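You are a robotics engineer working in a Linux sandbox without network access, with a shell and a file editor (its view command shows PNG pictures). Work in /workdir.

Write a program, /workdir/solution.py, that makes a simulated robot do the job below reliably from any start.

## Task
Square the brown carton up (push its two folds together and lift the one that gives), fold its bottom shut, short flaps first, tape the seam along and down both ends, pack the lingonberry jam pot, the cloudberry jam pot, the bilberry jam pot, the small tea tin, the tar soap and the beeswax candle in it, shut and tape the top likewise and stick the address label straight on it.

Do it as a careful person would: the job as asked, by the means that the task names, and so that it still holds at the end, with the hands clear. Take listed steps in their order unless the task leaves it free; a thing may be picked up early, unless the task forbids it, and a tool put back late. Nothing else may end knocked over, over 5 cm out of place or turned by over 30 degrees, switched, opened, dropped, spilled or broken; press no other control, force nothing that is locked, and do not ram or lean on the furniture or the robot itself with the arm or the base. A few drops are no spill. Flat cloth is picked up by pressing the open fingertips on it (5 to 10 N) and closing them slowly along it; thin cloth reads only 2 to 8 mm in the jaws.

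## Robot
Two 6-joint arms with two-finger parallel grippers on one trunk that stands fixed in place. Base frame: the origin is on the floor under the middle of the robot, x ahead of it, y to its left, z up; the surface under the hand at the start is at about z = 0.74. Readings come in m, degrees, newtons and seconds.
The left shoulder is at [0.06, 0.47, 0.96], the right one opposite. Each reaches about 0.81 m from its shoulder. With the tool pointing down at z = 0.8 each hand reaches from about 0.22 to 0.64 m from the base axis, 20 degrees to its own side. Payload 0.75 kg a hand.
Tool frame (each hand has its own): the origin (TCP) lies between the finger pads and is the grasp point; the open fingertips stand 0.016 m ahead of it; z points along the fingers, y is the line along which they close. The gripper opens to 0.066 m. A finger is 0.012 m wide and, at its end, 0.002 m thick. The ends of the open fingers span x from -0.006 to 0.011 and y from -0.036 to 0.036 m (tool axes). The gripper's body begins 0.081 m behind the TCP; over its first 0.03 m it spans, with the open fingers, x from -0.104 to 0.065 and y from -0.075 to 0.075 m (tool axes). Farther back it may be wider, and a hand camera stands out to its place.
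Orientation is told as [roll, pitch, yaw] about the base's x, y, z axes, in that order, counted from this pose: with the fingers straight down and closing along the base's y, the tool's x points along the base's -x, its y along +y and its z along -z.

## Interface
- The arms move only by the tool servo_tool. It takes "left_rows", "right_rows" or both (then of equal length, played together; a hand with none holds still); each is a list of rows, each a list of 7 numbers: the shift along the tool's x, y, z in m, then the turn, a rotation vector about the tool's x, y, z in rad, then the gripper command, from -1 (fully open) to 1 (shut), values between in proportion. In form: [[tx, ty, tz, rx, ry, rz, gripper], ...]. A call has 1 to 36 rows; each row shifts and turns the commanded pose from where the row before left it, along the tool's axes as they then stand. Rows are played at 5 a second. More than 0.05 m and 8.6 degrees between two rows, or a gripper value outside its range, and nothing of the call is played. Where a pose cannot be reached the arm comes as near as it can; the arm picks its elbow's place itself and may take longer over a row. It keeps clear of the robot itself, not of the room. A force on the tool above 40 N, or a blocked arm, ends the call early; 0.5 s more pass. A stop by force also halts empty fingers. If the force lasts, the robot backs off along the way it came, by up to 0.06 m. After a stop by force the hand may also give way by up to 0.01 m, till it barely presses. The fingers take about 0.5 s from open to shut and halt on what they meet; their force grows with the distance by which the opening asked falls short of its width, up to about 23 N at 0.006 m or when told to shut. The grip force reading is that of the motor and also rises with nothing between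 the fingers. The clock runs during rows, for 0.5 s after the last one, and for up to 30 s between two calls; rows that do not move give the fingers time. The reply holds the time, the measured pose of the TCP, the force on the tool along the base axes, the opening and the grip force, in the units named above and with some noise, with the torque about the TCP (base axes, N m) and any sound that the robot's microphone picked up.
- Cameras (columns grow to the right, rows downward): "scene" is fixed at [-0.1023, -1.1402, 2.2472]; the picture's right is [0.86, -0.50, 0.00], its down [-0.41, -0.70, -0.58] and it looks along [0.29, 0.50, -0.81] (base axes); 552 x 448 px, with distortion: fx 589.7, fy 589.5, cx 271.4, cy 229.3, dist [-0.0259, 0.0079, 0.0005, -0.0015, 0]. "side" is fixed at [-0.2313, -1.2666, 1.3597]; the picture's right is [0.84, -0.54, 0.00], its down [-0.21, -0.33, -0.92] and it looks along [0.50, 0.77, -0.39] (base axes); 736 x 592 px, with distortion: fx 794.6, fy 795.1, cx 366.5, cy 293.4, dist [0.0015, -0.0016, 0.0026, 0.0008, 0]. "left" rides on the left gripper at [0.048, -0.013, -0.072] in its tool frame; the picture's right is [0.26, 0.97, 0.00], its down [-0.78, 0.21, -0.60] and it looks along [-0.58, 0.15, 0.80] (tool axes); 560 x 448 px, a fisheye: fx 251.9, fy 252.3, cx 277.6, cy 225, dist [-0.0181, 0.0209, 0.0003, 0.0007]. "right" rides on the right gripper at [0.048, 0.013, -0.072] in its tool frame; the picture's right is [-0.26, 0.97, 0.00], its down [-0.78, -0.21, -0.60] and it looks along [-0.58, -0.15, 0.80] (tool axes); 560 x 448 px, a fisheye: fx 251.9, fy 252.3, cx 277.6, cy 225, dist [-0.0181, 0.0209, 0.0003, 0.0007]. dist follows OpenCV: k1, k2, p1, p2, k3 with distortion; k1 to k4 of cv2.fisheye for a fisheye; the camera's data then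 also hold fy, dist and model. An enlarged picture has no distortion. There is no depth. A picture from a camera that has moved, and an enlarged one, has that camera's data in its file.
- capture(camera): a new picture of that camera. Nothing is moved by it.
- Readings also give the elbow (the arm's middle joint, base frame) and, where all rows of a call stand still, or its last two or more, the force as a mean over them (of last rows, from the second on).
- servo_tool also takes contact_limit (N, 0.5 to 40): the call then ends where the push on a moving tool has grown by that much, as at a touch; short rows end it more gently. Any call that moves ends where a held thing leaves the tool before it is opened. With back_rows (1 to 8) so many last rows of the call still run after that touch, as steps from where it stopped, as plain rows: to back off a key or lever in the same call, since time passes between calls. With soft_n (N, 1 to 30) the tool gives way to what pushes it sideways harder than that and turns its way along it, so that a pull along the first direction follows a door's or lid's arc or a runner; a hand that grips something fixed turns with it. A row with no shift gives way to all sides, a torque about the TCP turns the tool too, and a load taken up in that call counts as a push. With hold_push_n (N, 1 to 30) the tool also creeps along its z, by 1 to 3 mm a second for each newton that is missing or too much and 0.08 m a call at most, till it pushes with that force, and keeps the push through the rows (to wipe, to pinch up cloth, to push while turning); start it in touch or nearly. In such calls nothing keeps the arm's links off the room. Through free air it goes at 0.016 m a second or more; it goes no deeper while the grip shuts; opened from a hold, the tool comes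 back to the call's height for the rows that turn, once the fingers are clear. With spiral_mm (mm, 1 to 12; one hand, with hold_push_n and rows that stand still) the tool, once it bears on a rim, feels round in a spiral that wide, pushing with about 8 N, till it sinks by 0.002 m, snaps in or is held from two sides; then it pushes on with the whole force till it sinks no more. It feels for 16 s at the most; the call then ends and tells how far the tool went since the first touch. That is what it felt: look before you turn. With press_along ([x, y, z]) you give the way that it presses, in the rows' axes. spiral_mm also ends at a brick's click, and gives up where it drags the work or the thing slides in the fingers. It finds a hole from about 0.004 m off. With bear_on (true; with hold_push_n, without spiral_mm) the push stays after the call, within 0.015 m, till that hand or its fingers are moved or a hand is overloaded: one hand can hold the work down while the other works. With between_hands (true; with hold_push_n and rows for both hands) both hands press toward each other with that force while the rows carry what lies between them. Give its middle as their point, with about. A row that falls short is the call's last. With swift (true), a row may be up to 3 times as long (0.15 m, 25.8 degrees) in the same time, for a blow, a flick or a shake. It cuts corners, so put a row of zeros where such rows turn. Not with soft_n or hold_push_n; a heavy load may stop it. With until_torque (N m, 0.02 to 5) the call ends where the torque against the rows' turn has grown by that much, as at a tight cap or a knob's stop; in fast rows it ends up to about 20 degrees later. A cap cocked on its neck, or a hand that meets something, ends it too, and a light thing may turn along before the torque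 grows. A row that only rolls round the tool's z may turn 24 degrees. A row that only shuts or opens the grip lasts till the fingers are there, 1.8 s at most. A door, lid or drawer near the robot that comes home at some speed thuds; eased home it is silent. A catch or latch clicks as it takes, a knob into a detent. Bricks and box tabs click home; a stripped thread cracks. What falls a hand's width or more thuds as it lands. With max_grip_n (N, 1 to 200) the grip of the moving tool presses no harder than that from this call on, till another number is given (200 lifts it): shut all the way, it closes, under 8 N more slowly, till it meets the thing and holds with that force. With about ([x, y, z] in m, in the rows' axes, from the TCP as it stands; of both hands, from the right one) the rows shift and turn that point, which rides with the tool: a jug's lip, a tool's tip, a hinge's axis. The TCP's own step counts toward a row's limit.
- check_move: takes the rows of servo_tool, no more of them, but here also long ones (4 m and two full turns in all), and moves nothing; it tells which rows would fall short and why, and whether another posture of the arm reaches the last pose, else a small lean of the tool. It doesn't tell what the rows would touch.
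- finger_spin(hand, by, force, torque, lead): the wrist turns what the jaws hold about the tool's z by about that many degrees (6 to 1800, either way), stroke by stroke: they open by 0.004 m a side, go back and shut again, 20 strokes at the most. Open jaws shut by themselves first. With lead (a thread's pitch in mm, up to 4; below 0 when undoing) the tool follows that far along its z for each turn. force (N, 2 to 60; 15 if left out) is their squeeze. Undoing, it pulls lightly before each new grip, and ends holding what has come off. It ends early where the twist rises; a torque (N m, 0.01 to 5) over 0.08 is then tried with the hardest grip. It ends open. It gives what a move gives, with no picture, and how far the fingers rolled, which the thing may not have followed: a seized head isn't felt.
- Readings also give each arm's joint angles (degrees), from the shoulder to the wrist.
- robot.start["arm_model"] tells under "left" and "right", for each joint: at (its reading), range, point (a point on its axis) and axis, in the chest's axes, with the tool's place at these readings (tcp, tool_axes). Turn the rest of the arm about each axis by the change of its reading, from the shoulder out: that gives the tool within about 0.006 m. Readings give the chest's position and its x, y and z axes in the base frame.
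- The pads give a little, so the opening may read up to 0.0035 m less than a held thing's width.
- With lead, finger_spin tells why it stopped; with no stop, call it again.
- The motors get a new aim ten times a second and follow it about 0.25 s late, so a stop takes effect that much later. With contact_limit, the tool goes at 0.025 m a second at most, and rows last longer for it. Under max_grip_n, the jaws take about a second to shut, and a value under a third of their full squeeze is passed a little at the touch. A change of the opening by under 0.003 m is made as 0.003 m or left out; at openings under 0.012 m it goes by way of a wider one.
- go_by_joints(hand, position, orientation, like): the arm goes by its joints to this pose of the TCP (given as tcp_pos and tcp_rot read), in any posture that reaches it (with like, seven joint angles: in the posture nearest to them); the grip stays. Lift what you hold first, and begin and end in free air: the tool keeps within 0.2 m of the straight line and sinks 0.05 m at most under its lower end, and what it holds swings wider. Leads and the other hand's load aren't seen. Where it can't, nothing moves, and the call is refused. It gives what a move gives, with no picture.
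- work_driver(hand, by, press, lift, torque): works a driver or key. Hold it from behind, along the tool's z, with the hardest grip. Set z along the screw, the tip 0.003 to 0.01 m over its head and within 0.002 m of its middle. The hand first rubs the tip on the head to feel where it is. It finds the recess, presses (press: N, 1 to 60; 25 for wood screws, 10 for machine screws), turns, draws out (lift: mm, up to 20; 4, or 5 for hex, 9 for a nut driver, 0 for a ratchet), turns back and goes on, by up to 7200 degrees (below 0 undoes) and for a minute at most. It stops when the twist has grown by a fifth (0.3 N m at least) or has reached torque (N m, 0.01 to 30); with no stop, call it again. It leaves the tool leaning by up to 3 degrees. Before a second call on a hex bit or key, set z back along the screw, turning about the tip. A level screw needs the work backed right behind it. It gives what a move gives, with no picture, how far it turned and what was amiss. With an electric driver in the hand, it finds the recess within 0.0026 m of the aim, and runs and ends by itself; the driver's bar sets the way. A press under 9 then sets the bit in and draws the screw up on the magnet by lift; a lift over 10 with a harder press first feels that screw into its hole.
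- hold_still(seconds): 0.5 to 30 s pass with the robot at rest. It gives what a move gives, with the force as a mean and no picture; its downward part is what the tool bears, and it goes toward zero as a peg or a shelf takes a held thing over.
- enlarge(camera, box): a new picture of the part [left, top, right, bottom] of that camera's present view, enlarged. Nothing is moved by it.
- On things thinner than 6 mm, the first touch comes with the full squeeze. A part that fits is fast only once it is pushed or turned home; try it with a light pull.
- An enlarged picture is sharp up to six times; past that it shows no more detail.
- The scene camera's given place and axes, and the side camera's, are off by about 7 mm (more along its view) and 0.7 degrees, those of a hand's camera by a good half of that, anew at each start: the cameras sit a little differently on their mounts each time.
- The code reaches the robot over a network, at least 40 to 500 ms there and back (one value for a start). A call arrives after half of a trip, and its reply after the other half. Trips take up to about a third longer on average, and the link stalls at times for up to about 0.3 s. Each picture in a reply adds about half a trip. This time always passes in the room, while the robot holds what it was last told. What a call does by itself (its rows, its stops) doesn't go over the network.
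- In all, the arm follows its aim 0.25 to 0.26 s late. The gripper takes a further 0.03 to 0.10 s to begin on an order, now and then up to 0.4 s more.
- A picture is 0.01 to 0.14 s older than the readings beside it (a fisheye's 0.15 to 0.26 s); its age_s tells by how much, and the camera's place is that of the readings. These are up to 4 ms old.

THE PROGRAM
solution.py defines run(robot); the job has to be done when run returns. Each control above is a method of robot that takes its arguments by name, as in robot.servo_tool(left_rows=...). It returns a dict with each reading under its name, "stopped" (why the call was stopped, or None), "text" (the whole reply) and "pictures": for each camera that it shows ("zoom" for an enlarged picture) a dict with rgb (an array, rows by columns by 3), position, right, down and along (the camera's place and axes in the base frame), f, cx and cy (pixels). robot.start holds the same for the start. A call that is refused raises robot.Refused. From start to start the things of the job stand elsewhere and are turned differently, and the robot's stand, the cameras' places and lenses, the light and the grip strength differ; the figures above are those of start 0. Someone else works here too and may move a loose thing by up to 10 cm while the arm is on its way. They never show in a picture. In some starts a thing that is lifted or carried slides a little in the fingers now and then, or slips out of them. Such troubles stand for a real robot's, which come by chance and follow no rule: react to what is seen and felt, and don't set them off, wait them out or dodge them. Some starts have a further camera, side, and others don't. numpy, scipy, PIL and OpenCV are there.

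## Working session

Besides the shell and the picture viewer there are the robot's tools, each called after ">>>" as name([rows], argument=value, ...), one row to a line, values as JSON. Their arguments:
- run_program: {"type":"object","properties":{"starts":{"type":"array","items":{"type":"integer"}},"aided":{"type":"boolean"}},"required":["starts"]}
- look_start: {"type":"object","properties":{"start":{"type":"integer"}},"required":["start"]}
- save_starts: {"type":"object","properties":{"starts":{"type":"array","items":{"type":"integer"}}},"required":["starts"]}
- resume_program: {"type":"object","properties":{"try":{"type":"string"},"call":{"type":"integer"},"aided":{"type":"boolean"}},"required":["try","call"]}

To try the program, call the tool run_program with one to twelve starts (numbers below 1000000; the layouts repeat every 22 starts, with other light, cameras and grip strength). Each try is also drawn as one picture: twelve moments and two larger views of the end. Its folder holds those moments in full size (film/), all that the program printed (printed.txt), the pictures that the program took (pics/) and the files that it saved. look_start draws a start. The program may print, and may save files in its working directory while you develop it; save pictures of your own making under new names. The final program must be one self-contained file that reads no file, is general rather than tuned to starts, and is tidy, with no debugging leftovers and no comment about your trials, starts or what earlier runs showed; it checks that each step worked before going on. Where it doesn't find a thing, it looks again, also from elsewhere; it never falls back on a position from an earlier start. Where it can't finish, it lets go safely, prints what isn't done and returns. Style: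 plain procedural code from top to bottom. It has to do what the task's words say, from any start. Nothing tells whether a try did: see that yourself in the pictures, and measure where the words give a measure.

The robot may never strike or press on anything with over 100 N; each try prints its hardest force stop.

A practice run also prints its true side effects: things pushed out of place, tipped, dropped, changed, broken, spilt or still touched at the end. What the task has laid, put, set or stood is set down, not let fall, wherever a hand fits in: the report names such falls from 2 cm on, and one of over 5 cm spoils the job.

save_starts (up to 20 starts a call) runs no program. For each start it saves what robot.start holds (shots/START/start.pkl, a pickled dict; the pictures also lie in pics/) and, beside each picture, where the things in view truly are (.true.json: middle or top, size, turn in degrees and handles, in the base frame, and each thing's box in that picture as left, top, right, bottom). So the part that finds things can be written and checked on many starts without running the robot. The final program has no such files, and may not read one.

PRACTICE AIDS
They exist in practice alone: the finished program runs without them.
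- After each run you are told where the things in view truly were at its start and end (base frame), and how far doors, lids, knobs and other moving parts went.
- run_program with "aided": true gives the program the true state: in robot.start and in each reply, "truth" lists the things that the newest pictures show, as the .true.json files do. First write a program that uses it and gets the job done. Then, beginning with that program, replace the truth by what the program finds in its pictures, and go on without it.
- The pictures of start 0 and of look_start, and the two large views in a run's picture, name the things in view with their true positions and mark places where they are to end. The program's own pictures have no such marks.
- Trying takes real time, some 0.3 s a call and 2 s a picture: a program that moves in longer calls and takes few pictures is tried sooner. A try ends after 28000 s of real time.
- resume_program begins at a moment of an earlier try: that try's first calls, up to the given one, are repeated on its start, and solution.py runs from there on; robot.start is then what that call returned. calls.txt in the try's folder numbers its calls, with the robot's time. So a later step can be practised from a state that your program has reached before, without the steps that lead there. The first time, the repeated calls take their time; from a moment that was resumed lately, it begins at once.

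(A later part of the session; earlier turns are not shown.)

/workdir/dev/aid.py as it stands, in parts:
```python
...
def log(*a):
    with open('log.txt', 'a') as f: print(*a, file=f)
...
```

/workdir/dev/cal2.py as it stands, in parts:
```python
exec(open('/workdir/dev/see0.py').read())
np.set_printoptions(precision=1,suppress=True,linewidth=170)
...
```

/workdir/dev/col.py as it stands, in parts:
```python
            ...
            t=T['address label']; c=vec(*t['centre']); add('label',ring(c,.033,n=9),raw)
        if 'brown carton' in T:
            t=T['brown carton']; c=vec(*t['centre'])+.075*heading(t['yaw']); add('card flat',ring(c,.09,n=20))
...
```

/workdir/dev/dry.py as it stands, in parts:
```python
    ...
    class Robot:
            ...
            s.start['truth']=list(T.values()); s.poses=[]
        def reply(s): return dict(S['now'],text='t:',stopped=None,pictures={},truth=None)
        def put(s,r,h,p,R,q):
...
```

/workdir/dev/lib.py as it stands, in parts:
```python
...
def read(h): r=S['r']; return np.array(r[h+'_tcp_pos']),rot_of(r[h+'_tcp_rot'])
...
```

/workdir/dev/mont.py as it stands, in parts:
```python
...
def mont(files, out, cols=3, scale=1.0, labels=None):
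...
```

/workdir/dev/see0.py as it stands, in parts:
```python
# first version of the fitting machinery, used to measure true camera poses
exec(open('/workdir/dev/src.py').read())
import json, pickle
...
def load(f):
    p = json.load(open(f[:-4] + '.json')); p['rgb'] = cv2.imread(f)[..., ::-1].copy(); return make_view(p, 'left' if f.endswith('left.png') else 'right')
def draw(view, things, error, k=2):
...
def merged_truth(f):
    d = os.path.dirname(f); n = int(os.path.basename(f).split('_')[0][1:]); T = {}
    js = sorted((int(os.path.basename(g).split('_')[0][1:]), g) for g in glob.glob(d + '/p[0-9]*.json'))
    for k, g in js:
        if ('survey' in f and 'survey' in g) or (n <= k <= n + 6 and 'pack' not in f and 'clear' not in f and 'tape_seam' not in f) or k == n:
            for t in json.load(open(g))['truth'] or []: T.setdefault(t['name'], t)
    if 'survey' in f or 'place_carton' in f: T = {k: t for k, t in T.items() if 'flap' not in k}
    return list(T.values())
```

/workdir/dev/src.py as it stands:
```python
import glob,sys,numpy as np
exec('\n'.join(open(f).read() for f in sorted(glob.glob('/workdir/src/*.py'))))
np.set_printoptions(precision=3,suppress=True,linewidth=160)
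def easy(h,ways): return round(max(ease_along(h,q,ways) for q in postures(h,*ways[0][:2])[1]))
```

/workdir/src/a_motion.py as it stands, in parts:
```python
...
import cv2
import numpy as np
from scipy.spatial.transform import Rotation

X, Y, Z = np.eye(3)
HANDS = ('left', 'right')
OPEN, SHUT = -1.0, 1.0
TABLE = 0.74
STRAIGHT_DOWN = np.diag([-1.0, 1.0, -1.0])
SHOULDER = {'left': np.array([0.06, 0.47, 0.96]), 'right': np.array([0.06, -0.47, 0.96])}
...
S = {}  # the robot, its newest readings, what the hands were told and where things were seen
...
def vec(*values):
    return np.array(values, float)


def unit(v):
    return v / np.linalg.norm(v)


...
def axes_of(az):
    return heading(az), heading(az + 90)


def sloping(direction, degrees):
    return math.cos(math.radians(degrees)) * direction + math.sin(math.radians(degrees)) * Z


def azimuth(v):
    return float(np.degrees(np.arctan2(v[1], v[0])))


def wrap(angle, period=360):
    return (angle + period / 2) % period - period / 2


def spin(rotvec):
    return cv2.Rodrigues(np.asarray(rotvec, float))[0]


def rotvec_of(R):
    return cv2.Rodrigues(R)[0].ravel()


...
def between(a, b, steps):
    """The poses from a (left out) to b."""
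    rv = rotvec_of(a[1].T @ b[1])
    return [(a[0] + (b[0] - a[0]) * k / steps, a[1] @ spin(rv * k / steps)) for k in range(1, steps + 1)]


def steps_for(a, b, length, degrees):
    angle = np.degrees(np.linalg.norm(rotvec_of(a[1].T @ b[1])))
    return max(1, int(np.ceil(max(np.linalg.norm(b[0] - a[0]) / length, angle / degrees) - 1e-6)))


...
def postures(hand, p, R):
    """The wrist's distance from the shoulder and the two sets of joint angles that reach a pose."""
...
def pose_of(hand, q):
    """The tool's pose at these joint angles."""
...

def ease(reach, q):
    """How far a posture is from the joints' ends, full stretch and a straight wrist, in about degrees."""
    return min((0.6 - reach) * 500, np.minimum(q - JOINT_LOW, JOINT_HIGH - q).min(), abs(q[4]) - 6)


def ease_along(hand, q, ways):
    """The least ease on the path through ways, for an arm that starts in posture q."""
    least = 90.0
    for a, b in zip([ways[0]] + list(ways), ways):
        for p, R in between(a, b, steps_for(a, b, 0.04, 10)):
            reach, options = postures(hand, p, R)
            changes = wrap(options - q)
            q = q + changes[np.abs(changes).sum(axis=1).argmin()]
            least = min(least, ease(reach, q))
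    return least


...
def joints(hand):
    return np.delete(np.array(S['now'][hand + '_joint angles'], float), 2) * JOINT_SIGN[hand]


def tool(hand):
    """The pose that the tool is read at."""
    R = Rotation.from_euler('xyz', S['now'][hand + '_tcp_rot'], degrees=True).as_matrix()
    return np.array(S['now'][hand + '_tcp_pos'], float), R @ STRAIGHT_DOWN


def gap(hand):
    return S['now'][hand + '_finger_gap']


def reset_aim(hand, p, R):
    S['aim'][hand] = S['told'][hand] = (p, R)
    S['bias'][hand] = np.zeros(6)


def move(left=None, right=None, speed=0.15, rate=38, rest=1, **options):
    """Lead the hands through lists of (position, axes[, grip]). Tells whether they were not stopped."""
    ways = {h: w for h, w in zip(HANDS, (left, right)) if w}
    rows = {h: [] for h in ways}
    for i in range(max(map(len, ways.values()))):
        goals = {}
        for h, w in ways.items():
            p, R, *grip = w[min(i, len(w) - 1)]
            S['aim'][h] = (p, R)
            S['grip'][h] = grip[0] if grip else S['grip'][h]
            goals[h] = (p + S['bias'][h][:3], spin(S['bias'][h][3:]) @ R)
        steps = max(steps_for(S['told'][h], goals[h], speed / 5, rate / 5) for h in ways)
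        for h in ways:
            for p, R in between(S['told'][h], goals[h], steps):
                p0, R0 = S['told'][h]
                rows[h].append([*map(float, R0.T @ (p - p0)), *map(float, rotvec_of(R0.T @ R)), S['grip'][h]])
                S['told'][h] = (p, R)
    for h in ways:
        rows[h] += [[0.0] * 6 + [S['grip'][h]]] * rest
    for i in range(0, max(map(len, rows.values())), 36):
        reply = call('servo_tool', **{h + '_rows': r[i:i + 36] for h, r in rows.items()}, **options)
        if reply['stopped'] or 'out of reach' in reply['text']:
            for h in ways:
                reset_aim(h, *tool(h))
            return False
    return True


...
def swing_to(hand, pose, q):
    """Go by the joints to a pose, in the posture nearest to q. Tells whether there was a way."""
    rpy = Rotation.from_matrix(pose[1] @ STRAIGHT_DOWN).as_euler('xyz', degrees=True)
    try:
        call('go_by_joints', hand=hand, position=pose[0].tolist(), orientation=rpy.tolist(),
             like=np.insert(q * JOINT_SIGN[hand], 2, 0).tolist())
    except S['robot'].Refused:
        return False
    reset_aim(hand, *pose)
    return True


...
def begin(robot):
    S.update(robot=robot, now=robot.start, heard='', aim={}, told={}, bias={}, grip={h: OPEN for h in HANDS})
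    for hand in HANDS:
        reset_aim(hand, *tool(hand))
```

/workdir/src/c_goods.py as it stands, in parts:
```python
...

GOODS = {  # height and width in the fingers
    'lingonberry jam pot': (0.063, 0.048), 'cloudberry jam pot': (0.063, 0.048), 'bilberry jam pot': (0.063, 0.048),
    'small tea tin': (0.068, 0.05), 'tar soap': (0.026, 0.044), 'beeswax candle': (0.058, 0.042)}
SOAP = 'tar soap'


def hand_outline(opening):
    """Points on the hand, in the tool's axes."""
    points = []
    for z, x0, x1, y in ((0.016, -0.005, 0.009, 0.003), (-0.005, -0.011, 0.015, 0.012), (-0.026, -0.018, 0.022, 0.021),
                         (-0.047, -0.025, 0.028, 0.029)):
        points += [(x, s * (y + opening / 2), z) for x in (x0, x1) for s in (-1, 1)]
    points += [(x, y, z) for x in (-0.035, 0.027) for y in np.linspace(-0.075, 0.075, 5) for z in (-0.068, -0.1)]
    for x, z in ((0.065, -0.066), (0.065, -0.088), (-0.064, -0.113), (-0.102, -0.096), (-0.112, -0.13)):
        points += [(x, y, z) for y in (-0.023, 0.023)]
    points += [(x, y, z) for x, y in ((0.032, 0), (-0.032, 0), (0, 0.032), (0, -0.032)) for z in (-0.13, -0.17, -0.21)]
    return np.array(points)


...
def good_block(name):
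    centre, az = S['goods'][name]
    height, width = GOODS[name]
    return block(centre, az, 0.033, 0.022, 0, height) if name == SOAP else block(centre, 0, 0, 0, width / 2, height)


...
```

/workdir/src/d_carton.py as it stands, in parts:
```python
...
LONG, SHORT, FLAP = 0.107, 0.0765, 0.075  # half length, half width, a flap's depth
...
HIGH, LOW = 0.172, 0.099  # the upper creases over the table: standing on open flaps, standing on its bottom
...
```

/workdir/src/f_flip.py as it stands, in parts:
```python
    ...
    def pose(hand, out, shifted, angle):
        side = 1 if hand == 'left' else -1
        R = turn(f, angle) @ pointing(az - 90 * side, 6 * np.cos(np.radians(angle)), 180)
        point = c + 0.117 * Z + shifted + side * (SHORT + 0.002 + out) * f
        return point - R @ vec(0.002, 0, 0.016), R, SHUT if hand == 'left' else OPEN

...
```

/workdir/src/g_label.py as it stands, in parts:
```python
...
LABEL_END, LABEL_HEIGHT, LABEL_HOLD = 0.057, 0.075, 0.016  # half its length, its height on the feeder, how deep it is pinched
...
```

View /workdir/v/a.png

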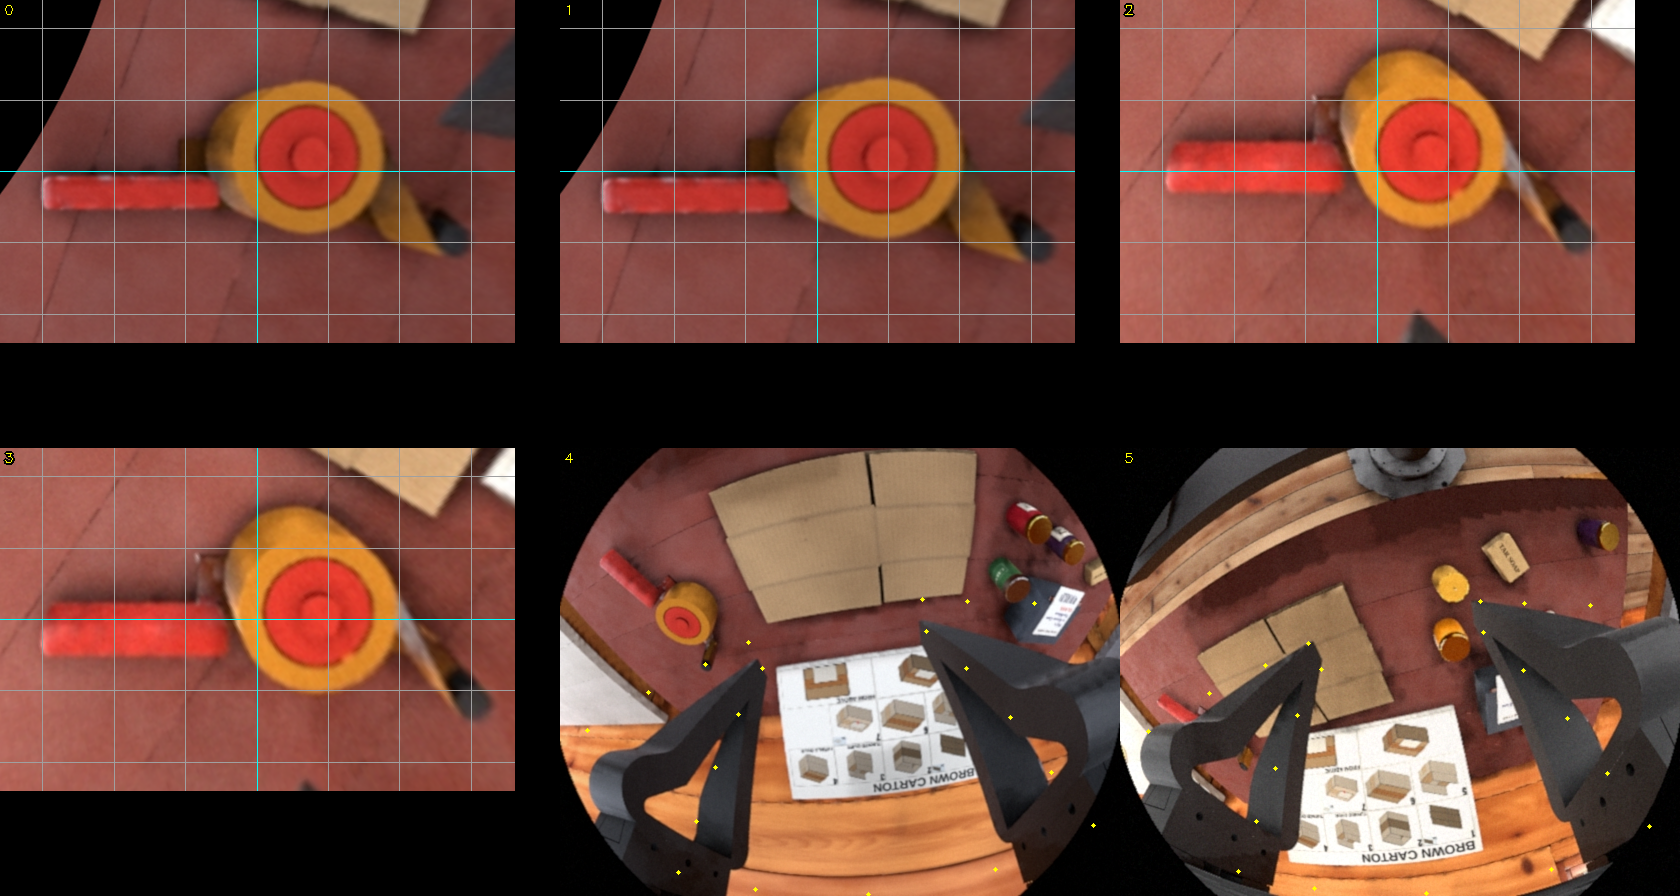

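```bash
cd /workdir; cp -r src src_085
python3 - <<'E'
import re
p='/workdir/src/a_motion.py'; s=open(p).read()
s=s.replace('''def ease(reach, q):''','''def nearest_posture(hand, p, R, like):
    reach, options = postures(hand, p, R)
    changes = wrap(options - like)
    return reach, like + changes[np.abs(changes).sum(axis=1).argmin()]


def ease(reach, q):''')
s=s.replace('''            reach, options = postures(hand, p, R)
            changes = wrap(options - q)
            q = q + changes[np.abs(changes).sum(axis=1).argmin()]
            least''','''            reach, q = nearest_posture(hand, p, R, q)
            least''')
s=s.replace('''def tool(hand):
    """The pose that the tool is read at."""
    R = Rotation.from_euler('xyz', S['now'][hand + '_tcp_rot'], degrees=True).as_matrix()
    return np.array(S['now'][hand + '_tcp_pos'], float), R @ STRAIGHT_DOWN
''','''def read_tool(hand):
    R = Rotation.from_euler('xyz', S['now'][hand + '_tcp_rot'], degrees=True).as_matrix()
    return np.array(S['now'][hand + '_tcp_pos'], float), R @ STRAIGHT_DOWN


def offset_pose(hand, pose, q, offsets):
    """Where a pose that rides on the hand gets to when the arm's joints and its foot are off by offsets."""
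    (p0, R0), (p1, R1) = pose_of(hand, q), pose_of(hand, q + offsets[:6])
    return p1 + R1 @ R0.T @ (pose[0] - p0) + offsets[6:9], R1 @ R0.T @ pose[1]


def tool(hand):
    """The tool's true pose, as far as the pictures have shown how the readings err."""
    return offset_pose(hand, read_tool(hand), joints(hand), S['offsets'][hand])


def as_read(hand, pose, q):
    """What the readings say when the tool truly is at a pose, in posture q."""
    return offset_pose(hand, pose, q, -S['offsets'][hand])
''')
s=s.replace('''def reset_aim(hand, p, R):
    S['aim'][hand] = S['told'][hand] = (p, R)
    S['bias'][hand] = np.zeros(6)
''','''def reset_aim(hand, aim, told):
    S['aim'][hand], S['told'][hand], S['bias'][hand] = aim, told, np.zeros(6)
''')
s=s.replace('''    rows = {h: [] for h in ways}
''','''    rows, q = {h: [] for h in ways}, {h: joints(h) for h in ways}
''')
s=s.replace('''            S['aim'][h] = (p, R)
            S['grip'][h] = grip[0] if grip else S['grip'][h]
''','''            for pose in between(S['aim'][h], (p, R), steps_for(S['aim'][h], (p, R), 0.04, 10)):
                q[h] = nearest_posture(h, *pose, q[h])[1]
            S['aim'][h] = (p, R)
            S['grip'][h] = grip[0] if grip else S['grip'][h]
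            p, R = as_read(h, (p, R), q[h])
''')
s=s.replace("reset_aim(h, *tool(h))","reset_aim(h, tool(h), read_tool(h))").replace("reset_aim(hand, *tool(hand))","reset_aim(hand, tool(hand), read_tool(hand))")
s=s.replace('''    rpy = Rotation.from_matrix(pose[1] @ STRAIGHT_DOWN).as_euler('xyz', degrees=True)
    try:
        call('go_by_joints', hand=hand, position=pose[0].tolist(), orientation=rpy.tolist(),''','''    told = as_read(hand, pose, nearest_posture(hand, *pose, q)[1])
    rpy = Rotation.from_matrix(told[1] @ STRAIGHT_DOWN).as_euler('xyz', degrees=True)
    try:
        call('go_by_joints', hand=hand, position=told[0].tolist(), orientation=rpy.tolist(),''')
s=s.replace("reset_aim(hand, *pose)","reset_aim(hand, pose, told)")
s=s.replace('''grip={h: OPEN for h in HANDS})
''','''grip={h: OPEN for h in HANDS},
             offsets={h: np.zeros(15) for h in HANDS}, doubt=first_doubt())
''')
s=s.replace("import numpy as np\n","import numpy as np\nfrom scipy.linalg import block_diag\nfrom scipy.optimize import linear_sum_assignment\n")
open(p,'w').write(s)
E
cat > src/b_see.py <<'E'
# ---------------------------------------------------------------- pictures

COLOURS = {  # ranges of log(red / green), log(green / blue) and log brightness
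    'table': ((0.38, 0.8), (-0.08, 0.23), (2.9, 5.2)), 'card': ((0.08, 0.4), (0.17, 0.47), (3.6, 5.6)),
    'brown': ((0.3, 0.8), (0.3, 1.2), (2.9, 5.2)), 'gold': ((0.2, 1.0), (0.7, 2), (2.9, 4.75)),
    'yellow': ((0, 0.4), (0.55, 1.3), (4.45, 5.6)), 'orange': ((0.33, 0.7), (0.55, 2), (4.1, 5.4)),
    'red': ((0.85, 2), (-0.5, 0.35), (3.2, 5.2)), 'purple': ((0.25, 0.9), (-1, -0.15), (2.9, 5)),
    'green': ((-1, 0), (0.17, 0.7), (2.9, 5.2)), 'white': ((-0.12, 0.12), (-0.12, 0.12), (4.9, 6)),
    'grey': ((-0.25, 0.15), (-0.3, 0.15), (2.9, 4.8))}
ARM_SPREAD = np.r_[1, 1.3, 1, 2.6, 1.9, 2.1, [0.002] * 3, [0.003] * 3, [0.007] * 3]  # joints, foot, camera mount
PICTURE_SPREAD = np.r_[[0.002] * 3, [0.007] * 3]


def offset_effects(hand, q, point):
    """How a point of the hand's camera shifts and turns with each of the arm's offsets."""
    moved = [offset_pose(hand, (point, np.eye(3)), q, change) for change in 0.01 * np.eye(9)]
    return np.c_[np.array([np.r_[p - point, rotvec_of(R)] for p, R in moved]).T * 100, np.kron(np.eye(2), pose_of(hand, q)[1])]


def first_doubt():
    """The covariance of both arms' offsets before any picture: together they shift a lowered tool by a few mm only."""
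    sureness = []
    for hand in HANDS:
        point = SHOULDER[hand] * vec(0, 0.5, 0) + vec(0.4, 0, 0.8)
        effects = offset_effects(hand, postures(hand, point, STRAIGHT_DOWN)[1][0], point)[:3] * (np.arange(15) < 9) / 0.006
        sureness.append(np.diag(ARM_SPREAD ** -2) + effects.T @ effects)
    return np.linalg.inv(block_diag(*sureness))


def place_camera(view, offsets, own=np.zeros(6)):
    eye, axes = offset_pose(view['hand'], view['read'], view['q'], offsets)
    error = view['effects'][:, 9:] @ offsets[9:] + own
    view['eye'], view['axes'] = eye + error[:3], spin(error[3:]) @ axes


def project(view, points):
    d = (points - view['eye']) @ view['axes']
    r = np.hypot(d[..., 0], d[..., 1]) + 1e-9
    angle = np.arctan2(r, d[..., 2])
    radius = angle * np.polyval([*view['dist'][::-1], 1], np.minimum(angle ** 2, 2))
    return d[..., :2] * (radius / r)[..., None] * (view['f'], view['fy']) + (view['cx'], view['cy'])


def pixels(image, uv):
    """An image's values at an array of places."""
    places = uv.reshape(-1, 2).astype(np.float32)
    rows = np.resize(places, (len(places) // 512 + 1, 512, 2))
    values = cv2.remap(image, rows, None, cv2.INTER_LINEAR).reshape(-1, *image.shape[2:])
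    return values[:len(places)].reshape(uv.shape[:-1] + image.shape[2:])


def look(hand):
    """A picture from a hand's camera, with its colours sorted and the fingers masked."""
    picture = call('capture', camera=hand)['pictures'][hand]
    r, g, b = np.log(cv2.GaussianBlur(picture['rgb'].astype(np.float32), (0, 0), 0.9) + 10).transpose(2, 0, 1)
    eye, axes = np.array(picture['position'], float), np.array([picture[k] for k in ('right', 'down', 'along')], float).T
    view = dict(picture, hand=hand, q=joints(hand), read=(eye, axes), eye=eye, axes=axes,
                effects=offset_effects(hand, joints(hand), eye), tint=np.dstack([r - g, g - b, (r + g + b) / 3]))
    rows, columns = np.indices(r.shape)
    free = (np.hypot(columns - view['cx'], rows - view['cy']) < 1.08 * view['f']).astype(np.uint8)
    p, R = read_tool(hand)
    finger = np.array([(x, y, z) for z, x0, x1, thick in FINGER for x in (x0, x1) for y in (0, thick)])
    for side in (-1, 1):
        corners = project(view, p + ((finger + gap(hand) / 2 * Y) * (1, side, 1)) @ R.T)
        cv2.fillConvexPoly(free, cv2.convexHull(corners.astype(np.int32)), 0)
    view['free'] = cv2.erode(free, np.ones((13, 13)), borderValue=0).astype(np.float32)
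    for name, ranges in COLOURS.items():
        low, high = np.float32(ranges).T
        view[name] = np.clip(np.minimum(view['tint'] - low, high - view['tint']).min(axis=2) / 0.08 + 0.5, 0, 1)
    view['thing'], view['carton'] = 1 - view['table'], np.maximum(view['card'], 0.6 * view['brown'])
    place_camera(view, S['offsets'][hand])
    return view


# ---------------------------------------------------------------- shapes
# A thing's state is its x, y and azimuth, and for the carton also the angles of its walls and flaps.

def arc(centre, radius, first, last, count):
    angles = np.radians(np.linspace(first, last, count))
    return centre + radius * np.c_[np.cos(angles), np.sin(angles), 0 * angles]


def cuboid_faces(centre, az, length, width, height):
    e, f = axes_of(az)
    foot = centre + np.outer((1, -1, -1, 1), length * e) + np.outer((1, 1, -1, -1), width * f)
    return [foot + height * Z] + [np.array([foot[k], foot[k - 1], foot[k - 1] + height * Z, foot[k] + height * Z]) for k in range(4)]


def can_faces(centre, radius, height, eye):
    """An upright cylinder's top and the part of its side that faces the eye."""
    way = (eye - centre)[:2]
    half = math.degrees(math.acos(min(0.98, radius / np.linalg.norm(way))))
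    front = arc(centre, radius, azimuth(way) - half, azimuth(way) + half, 9)
    return [arc(centre + height * Z, radius, 0, 342, 20), np.r_[front, front[::-1] + height * Z]]


def carton_faces(middle, e, f, wall_angle, flaps):
    """The walls and flaps of a tube along e x f. Flaps are counted round from the long wall at -f, upper end first."""
    w, long = np.cross(e, f), (LONG + 0.0015) * e
    short = (SHORT + 0.0015) * (math.cos(math.radians(wall_angle)) * e + math.sin(math.radians(wall_angle)) * f)
    corners, faces = [middle - short - long, middle - short + long, middle + short + long, middle + short - long], []
    for k in range(4):
        a, b, hinge = corners[k], corners[(k + 1) % 4], (0.048, 0.044)[k % 2] * w
        along = unit(b - a)
        faces.append(np.array([a - hinge, b - hinge, b + hinge, a + hinge]))
        for end, angle in ((1, math.radians(flaps[k])), (-1, math.radians(flaps[k + 4]))):
            out = FLAP * (math.cos(angle) * end * w + math.sin(angle) * np.cross(w, along))
            p, q = a + 0.004 * along + end * hinge, b - 0.004 * along + end * hinge
            faces.append(np.array([p, q, q + out, p + out]))
    return faces


def shape(name, state, eye):
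    """A thing's faces, each with its colour."""
    c, az = vec(state[0], state[1], TABLE), state[2]
    e, f = axes_of(az)
    if name == 'carton':
        return [('carton', face) for face in carton_faces(c + 0.003 * Z + SHORT * sloping(e, state[3]), e, Z, state[3], [0] * 8)]
    if name == 'box':
        flaps = [*state[4:8]] + [0 if S['crease'] == HIGH else 90] * 4
        return [('carton', face) for face in carton_faces(c + (S['crease'] - 0.048) * Z, e, f, state[3], flaps)]
    if name == 'gun':
        roll = c + 0.033 * e + 0.0075 * f + 0.005 * Z
        reds = [arc(roll + 0.05 * Z, 0.037, 0, 342, 20), *cuboid_faces(c - 0.093 * e - 0.0175 * f + 0.014 * Z, az, 0.06, 0.011, 0.03)]
        return [('orange', face) for face in can_faces(roll, 0.054, 0.048, eye)] + [('red', face) for face in reds]
    if name == 'label':
        return [('white', cuboid_faces(c, az, LABEL_END, 0.038, LABEL_HEIGHT)[0])]
    if name == 'sheet':
        up = SHEET[1] * sloping(e, SHEET[2])
        return [('white', c + SHEET[0] * np.array([f, -f, -f, f]) + np.outer((0, 0, 1, 1), up))]
    if name == SOAP:
        return [('card', face) for face in cuboid_faces(c, az, 0.033, 0.022, 0.026)]
    height, width, colour = GOODS[name]
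    return [('yellow' if colour == 'yellow' else 'thing', face) for face in can_faces(c, width / 2, height, eye)]


def hidden(points, faces, eye):
    """Which points lie behind one of the four-cornered faces."""
    rays, behind = points - eye, np.zeros(len(points), bool)
    for corner, second, _, last in (face for face in faces if len(face) == 4):
        sides = np.array([second - corner, last - corner])
        normal, lengths = np.cross(*sides), np.linalg.norm(sides, axis=1)
        share = (corner - eye) @ normal / (rays @ normal + 1e-12)
        within = np.abs((eye + share[:, None] * rays - corner) @ sides.T / lengths - lengths / 2) < lengths / 2 + 0.002
        behind |= within.all(axis=1) & (share > 0) & ((1 - share) * np.linalg.norm(rays, axis=1) > 0.006)
    return behind


def edge_points(view, name, state):
    """Points on a thing's edges that no face of its own hides, each with the way out of its face in the picture."""
    colours, faces = zip(*shape(name, state, view['eye']))
    corners, sizes = np.concatenate(faces), [len(face) for face in faces]
    following = np.concatenate([start + np.roll(np.arange(n), -1) for start, n in zip(np.cumsum([0] + sizes), sizes)])
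    counts = np.ceil(np.linalg.norm(corners[following] - corners, axis=1) / 0.009 + 1e-6).astype(int)
    first = np.repeat(np.arange(len(corners)), counts)
    share = ((np.concatenate([np.arange(n) for n in counts]) + 0.5) / counts[first])[:, None]
    way, face = corners[following[first]] - corners[first], np.repeat(np.arange(len(faces)), sizes)[first]
    points = corners[first] + share * way
    uv = project(view, points)
    normal = (project(view, points + 0.01 * way) - uv)[:, ::-1] * (1, -1)
    covered = np.zeros(view['free'].shape, np.float32)
    for k in range(len(faces)):
        normal[face == k] *= np.sign(cv2.contourArea(uv[face == k].astype(np.float32), oriented=True))
        cv2.fillPoly(covered, [uv[face == k].round().astype(np.int32)], 1)
    normal /= np.linalg.norm(normal, axis=1)[:, None] + 1e-12
    edges = dict(first=first, second=following[first], share=share, point=points, uv=uv, normal=normal,
                 colour=np.array(colours)[face], rim=pixels(covered, uv + 3 * normal) < 0.5)
    seen = ~hidden(points, faces, view['eye'])
    return {key: values[seen] for key, values in edges.items()}


def colour_at(view, colours, uv):
    values = np.zeros(uv.shape[:-1])
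    for colour in set(colours):
        values[colours == colour] = pixels(view[colour], uv[colours == colour])
    return values


def pixel_gradient(view, points, normal):
    """How far points move along their normals in the picture as they are shifted along x, y and z."""
    return ((project(view, points + 1e-4 * np.eye(3)[:, None]) - project(view, points)) * normal).sum(axis=2).T * 1e4


def search(views, name, state, places):
    """Rate places (x, y, azimuth) for a thing, from 0 to 1, by the contrast across its outline at a sample state."""
    total, count = np.zeros(len(places)), np.zeros(len(places))
    for view in views:
        edges = edge_points(view, name, state)
        rim = np.flatnonzero(edges['rim'])
        rim = rim[::len(rim) // 50 + 1]
        out = pixel_gradient(view, edges['point'][rim], edges['normal'][rim])
        out *= 0.005 / np.linalg.norm(out, axis=1)[:, None]
        turns = places[:, 2] - state[2]
        if name in GOODS and name != SOAP:
            turns = np.degrees(np.arctan2(*(view['eye'][:2] - places[:, :2]).T[::-1])) - azimuth(view['eye'][:2] - state[:2])
        probes = (edges['point'][rim] + np.array([-out, 1.4 * out]) - (*state[:2], 0))[..., None, :]
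        flat = (probes[..., 0] + 1j * probes[..., 1]) * np.exp(1j * np.radians(turns)) + places[:, 0] + 1j * places[:, 1]
        inside, outside = project(view, np.stack([flat.real, flat.imag, probes[..., 2] + 0 * turns], axis=-1))
        seen = pixels(view['free'], inside) * pixels(view['free'], outside)
        total += (seen * (colour_at(view, edges['colour'][rim], inside) - colour_at(view, edges['colour'][rim], outside))).sum(axis=0) / max(len(rim), 1)
        count += seen.sum(axis=0) / max(len(rim), 1)
    return total / np.maximum(count, 0.8 + 0.1 * count)


def match(view, name, state, width):
    """Pair a thing's edge points with the picture's edges within about width pixels."""
    edges = edge_points(view, name, state)
    seen = pixels(view['free'], edges['uv']) > 0.9
    edges = {key: values[seen] for key, values in edges.items()}
    steps = np.arange(-2.5 * width - 2.5, 2.5 * width + 2.6, 0.5)
    line = edges['uv'][:, None] + steps[:, None] * edges['normal'][:, None]
    tint, colour = pixels(view['tint'], line), colour_at(view, edges['colour'], line)
    change = np.linalg.norm((tint[:, 5:-3] - tint[:, 3:-5]) * (1.5, 1.5, 0.7), axis=2)
    peak = change[:, 1:-1] * (change[:, 1:-1] >= change[:, 2:]) * (change[:, 1:-1] > change[:, :-2])
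    pull = peak ** 2 / (peak ** 2 + 0.1 ** 2) * (0.25 + 0.75 * colour[:, :-10]) * (1 - 0.7 * edges['rim'][:, None] * colour[:, 10:])
    pull *= np.exp(-0.5 * (steps[5:-5] / width) ** 2) * pixels(view['free'], line[:, 5:-5])
    offset = pull @ steps[5:-5] / (pull.sum(axis=1) + 1e-9)
    return dict(edges, view=view, name=name, target=edges['uv'] + offset[:, None] * edges['normal'],
                weight=pull.sum(axis=1) / (pull.sum(axis=1) + 0.25))


def linearise(m, state):
    """How far a match's points miss their targets, and how that changes with the state and with the camera's pose."""
    view, points = m['view'], []
    for change in np.r_[np.zeros((1, len(state))), 1e-5 * np.eye(len(state))]:
        corners = np.concatenate([face for _, face in shape(m['name'], state + change, view['eye'])])
        points.append(corners[m['first']] * (1 - m['share']) + corners[m['second']] * m['share'])
    g = pixel_gradient(view, points[0], m['normal'])
    miss = ((m['target'] - project(view, points[0])) * m['normal']).sum(axis=1)
    return miss, ((np.array(points[1:]) - points[0]) * g).sum(axis=2).T * 1e5, -np.c_[g, np.cross(points[0] - view['eye'], g)]


def fit(views, guesses, widths=(7, 5, 3.5, 2.5, 2, 1.5), paired=None, learn=False):
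    """Fit things to pictures together with the errors of the cameras' poses; with learn, keep what that tells about the arms.

    Gives each thing's state and the share of its outline that the pictures bear out."""
    spreads = [vec(0.03, 0.03, 15, 5, 12, 12, 12, 12)[:len(state)] for state in guesses.values()]
    start = np.concatenate([*S['offsets'].values(), np.zeros(6 * len(views)), *guesses.values()])
    sureness = block_diag(np.linalg.inv(S['doubt']), np.diag(np.concatenate([PICTURE_SPREAD] * len(views) + spreads) ** -2))
    ends = np.cumsum([15, 15] + [6] * len(views) + [len(state) for state in guesses.values()])
    slots = dict(zip([*HANDS, *map(id, views), *guesses], np.split(np.arange(len(start)), ends)))
    x = start.copy()
    for width in [*([None] * 4 if paired else []), *widths]:
        for view in views:
            place_camera(view, x[slots[view['hand']]], x[slots[id(view)]])
        matches = [match(view, name, x[slots[name]], width) for view in views for name in guesses] if width else paired
        H, b = sureness.copy(), sureness @ (start - x)
        for m in matches:
            miss, by_state, by_camera = linearise(m, x[slots[m['name']]])
            J = np.c_[by_state, by_camera, by_camera @ m['view']['effects']]
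            used = np.r_[slots[m['name']], slots[id(m['view'])], slots[m['view']['hand']]]
            weight = m['weight'] / (9 + 0.2 * np.mean(miss ** 2) if len(miss) and not width else 9)
            H[np.ix_(used, used)] += J.T @ (J * weight[:, None])
            b[used] += J.T @ (weight * miss)
        x = x + np.linalg.solve(H, b)
    if learn:
        S['offsets'] = {hand: x[slots[hand]] for hand in HANDS}
        S['doubt'] = np.linalg.inv(H)[:30, :30] + 0.005 * first_doubt()
    rims = {name: np.concatenate([m['weight'][m['rim']] for m in matches if m['name'] == name]) for name in guesses}
    return {name: (x[slots[name]], rims[name].sum() / (0.75 * len(rims[name]) + 3)) for name in guesses}
E
python3 - <<'E'
p='/workdir/src/c_goods.py'; s=open(p).read()
s=s.replace('''GOODS = {  # height and width in the fingers
    'lingonberry jam pot': (0.063, 0.048), 'cloudberry jam pot': (0.063, 0.048), 'bilberry jam pot': (0.063, 0.048),
    'small tea tin': (0.068, 0.05), 'tar soap': (0.026, 0.044), 'beeswax candle': (0.058, 0.042)}
SOAP = 'tar soap'
''','''GOODS = {  # height, width in the fingers and colour
    'lingonberry jam pot': (0.063, 0.048, 'red'), 'cloudberry jam pot': (0.063, 0.048, 'orange'),
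    'bilberry jam pot': (0.063, 0.048, 'purple'), 'small tea tin': (0.068, 0.05, 'green'),
    'tar soap': (0.026, 0.044, 'card'), 'beeswax candle': (0.058, 0.042, 'yellow')}
SOAP = 'tar soap'
SHEET = [0.21, 0.297, 63]
FINGER = ((0.016, -0.005, 0.009, 0.003), (-0.005, -0.011, 0.015, 0.012), (-0.026, -0.018, 0.022, 0.021),
          (-0.047, -0.025, 0.028, 0.029))  # sections: z, from x, to x, thickness
''')
s=s.replace('''    for z, x0, x1, y in ((0.016, -0.005, 0.009, 0.003), (-0.005, -0.011, 0.015, 0.012), (-0.026, -0.018, 0.022, 0.021),
                         (-0.047, -0.025, 0.028, 0.029)):
''','''    for z, x0, x1, y in FINGER:
''').replace("height, width = GOODS[name]","height, width, _ = GOODS[name]")
open(p,'w').write(s)
E
cat > dev/off.py <<'E'
# offline harness: real perception code on saved pictures
exec(open('/workdir/dev/src.py').read()); sys.path.insert(0,'/workdir/dev'); from mont import mont
import json,pickle,os,time
def fresh(): S.clear(); S.update(offsets={h:np.zeros(15) for h in HANDS},doubt=first_doubt(),heard='')
def vload(f):
    global call
    p=json.load(open(f[:-4]+'.json')); p['rgb']=cv2.imread(f)[...,::-1].copy(); h='left' if f.endswith('left.png') else 'right'; S['now']=p['now']
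    call=lambda *a,**k:{'pictures':{h:p}}
    v=look(h); v['file']=f; return v
def num(f): return int(os.path.basename(f).split('_')[0][1:])
def truth_near(f,span=6):
    T={}
    for g in sorted(glob.glob(os.path.dirname(f)+'/p[0-9]*.json'),key=num):
        if ('survey' in f and 'survey' in g) or ('survey' not in f and num(f)<=num(g)<=num(f)+span):
            for t in json.load(open(g))['truth'] or []: T.setdefault(t['name'].replace('brown carton ',''),t)
    return T
def draw(v,states,k=2):
    im=cv2.resize(v['rgb'][...,::-1],None,fx=k,fy=k,interpolation=cv2.INTER_CUBIC); fr=cv2.resize(v['free'],None,fx=k,fy=k); im[fr<.5]=im[fr<.5]*0.6
    for n,s in states.items():
        m=match(v,n,s,1.5)
        for (u,w),g,r in zip(m['uv'],m['weight'],m['rim']): cv2.circle(im,(int((u+.5)*k),int((w+.5)*k)),2 if r else 1,(255,255,0) if g>.4 else (255,0,255),-1)
    return im
def pics(run,stage,h='[lr]*t'): return sorted(glob.glob(f'/workdir/runs/{run}/p*_{stage}_{h}.png'),key=num)
E
cat > dev/t9.py <<'E'
exec(open('/workdir/dev/off.py').read())
from scipy.optimize import minimize
TH,G,E=pickle.load(open('dev/theta.pk','rb')); ims=[]
for run in ('085_start14','085_start8','084_start11'):
    fresh()
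    for h in HANDS: t=TH[(run.split('_')[1],h)]; S['offsets'][h]=np.r_[t[:6],t[12:15]/1000,t[9:12]/1000,np.radians(t[6:9])]
    V=[vload(f) for f in pics(run,'survey')][-3:]
    P=np.array([(x,y,a) for x in np.arange(.6,.82,.01) for y in np.arange(-.55,-.1,.01) for a in (-8,-4,0,4,8)])
    t0=time.time(); sc=search(V,'sheet',vec(.7,-.35,0),P); s=P[sc.argmax()]; print(s,sc.max(),time.time()-t0)
    def cost(x):
        SHEET[:]=x[3:]*[.01,.01,2]+[.21,.297,63]; return -sum(match(v,'sheet',s+x[:3]*[.01,.01,2],W)['weight'].mean() for v in V[1:])
    x=np.zeros(6)
    for W in (6,3,1.5): x=minimize(cost,x,method='Powell',options=dict(xtol=.05,ftol=1e-3)).x
    print(cost(x),s+x[:3]*[.01,.01,2],SHEET); ims+=[draw(v,{'sheet':s+x[:3]*[.01,.01,2]}) for v in V[1:]]; SHEET[:]=[.21,.297,63]
mont(ims,'v/a.png',3,.5)
E
python3 dev/t9.py
```

```text
[ 0.75 -0.26  4.  ] 0.841839983160701 0.07127499580383301
-1.5454050395252847 [ 0.745 -0.26   2.336] [np.float64(0.21079440378963812), np.float64(0.3019322459649861), np.float64(61.48750663663405)]
[ 0.64 -0.34 -4.  ] 0.7172305745090792 0.06854987144470215
-1.466988387419934 [ 0.647 -0.34  -0.512] [np.float64(0.20906319706019258), np.float64(0.30461139711326596), np.float64(59.61222884646668)]
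[ 0.75 -0.16  4.  ] 0.7232320438759404 0.06919312477111816
-1.4262622612201952 [ 0.752 -0.172  3.904] [np.float64(0.2049512860252437), np.float64(0.302206849664164), np.float64(63.0356516751125)]
```

View /workdir/v/a.png

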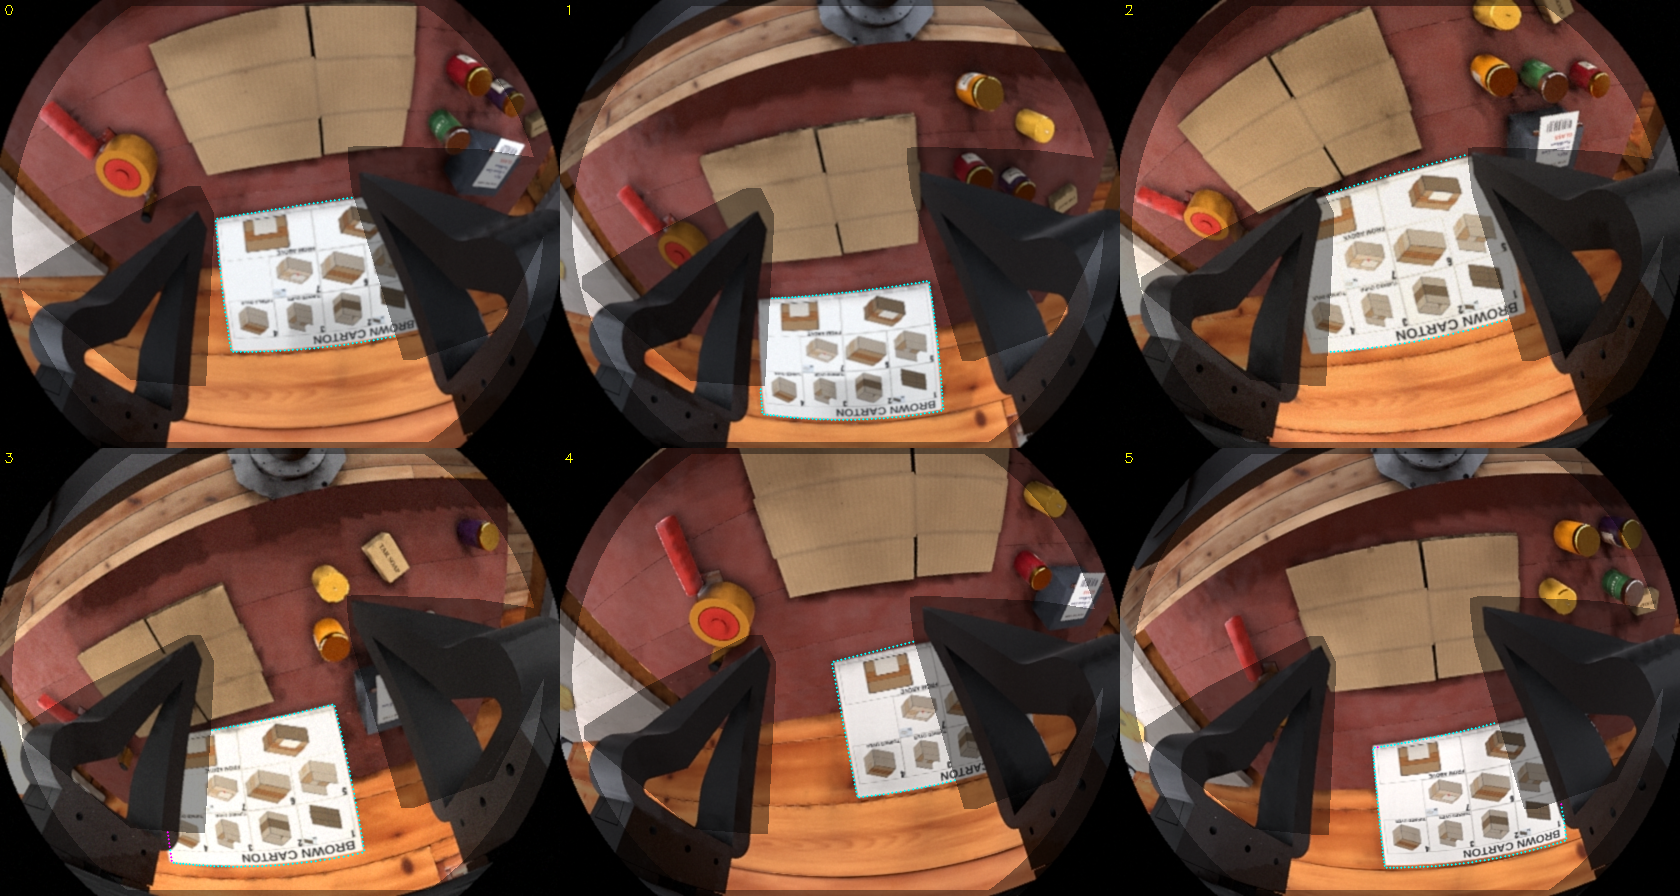

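```bash
cd /workdir; cat > dev/t9.py <<'E'
exec(open('/workdir/dev/off.py').read())
ims=[]
F=np.array([(.01,0,.016),(-.005,0,.016),(.01,.003,.016),(-.022,0,-.047),(-.026,0,-.066),(.012,.042,-.04),(.01,.045,-.066),(-.026,.045,-.066)])
for h in HANDS:
    M=[]
    for run in ('085_start14','085_start8','084_start11','085_start1','085_start20','084_start9','084_start13'):
        fresh(); V=[vload(f) for f in pics(run,'survey',h)+pics(run,'st',h)]; M.append(np.mean([v['grey'] for v in V],0)>.6)
    im=np.dstack([np.mean(M,0)*200]*3).astype(np.uint8); v=V[0]; S['now']=v['now']; p,R=read_tool(h); v['eye'],v['axes']=v['read']
    for side in (-1,1):
        c=project(v,p+((F+.033*Y)*(1,side,1))@R.T); cv2.polylines(im,[cv2.convexHull(c.astype(np.int32))],True,(0,255,255),1)
        for k,(a,b) in enumerate(c): cv2.putText(im,str(k),(int(a),int(b)),0,.4,(0,0,255),1)
    ims.append(im)
mont(ims,'v/a.png',2,1.3)
E
python3 dev/t9.py
```

```text
(no output)
```

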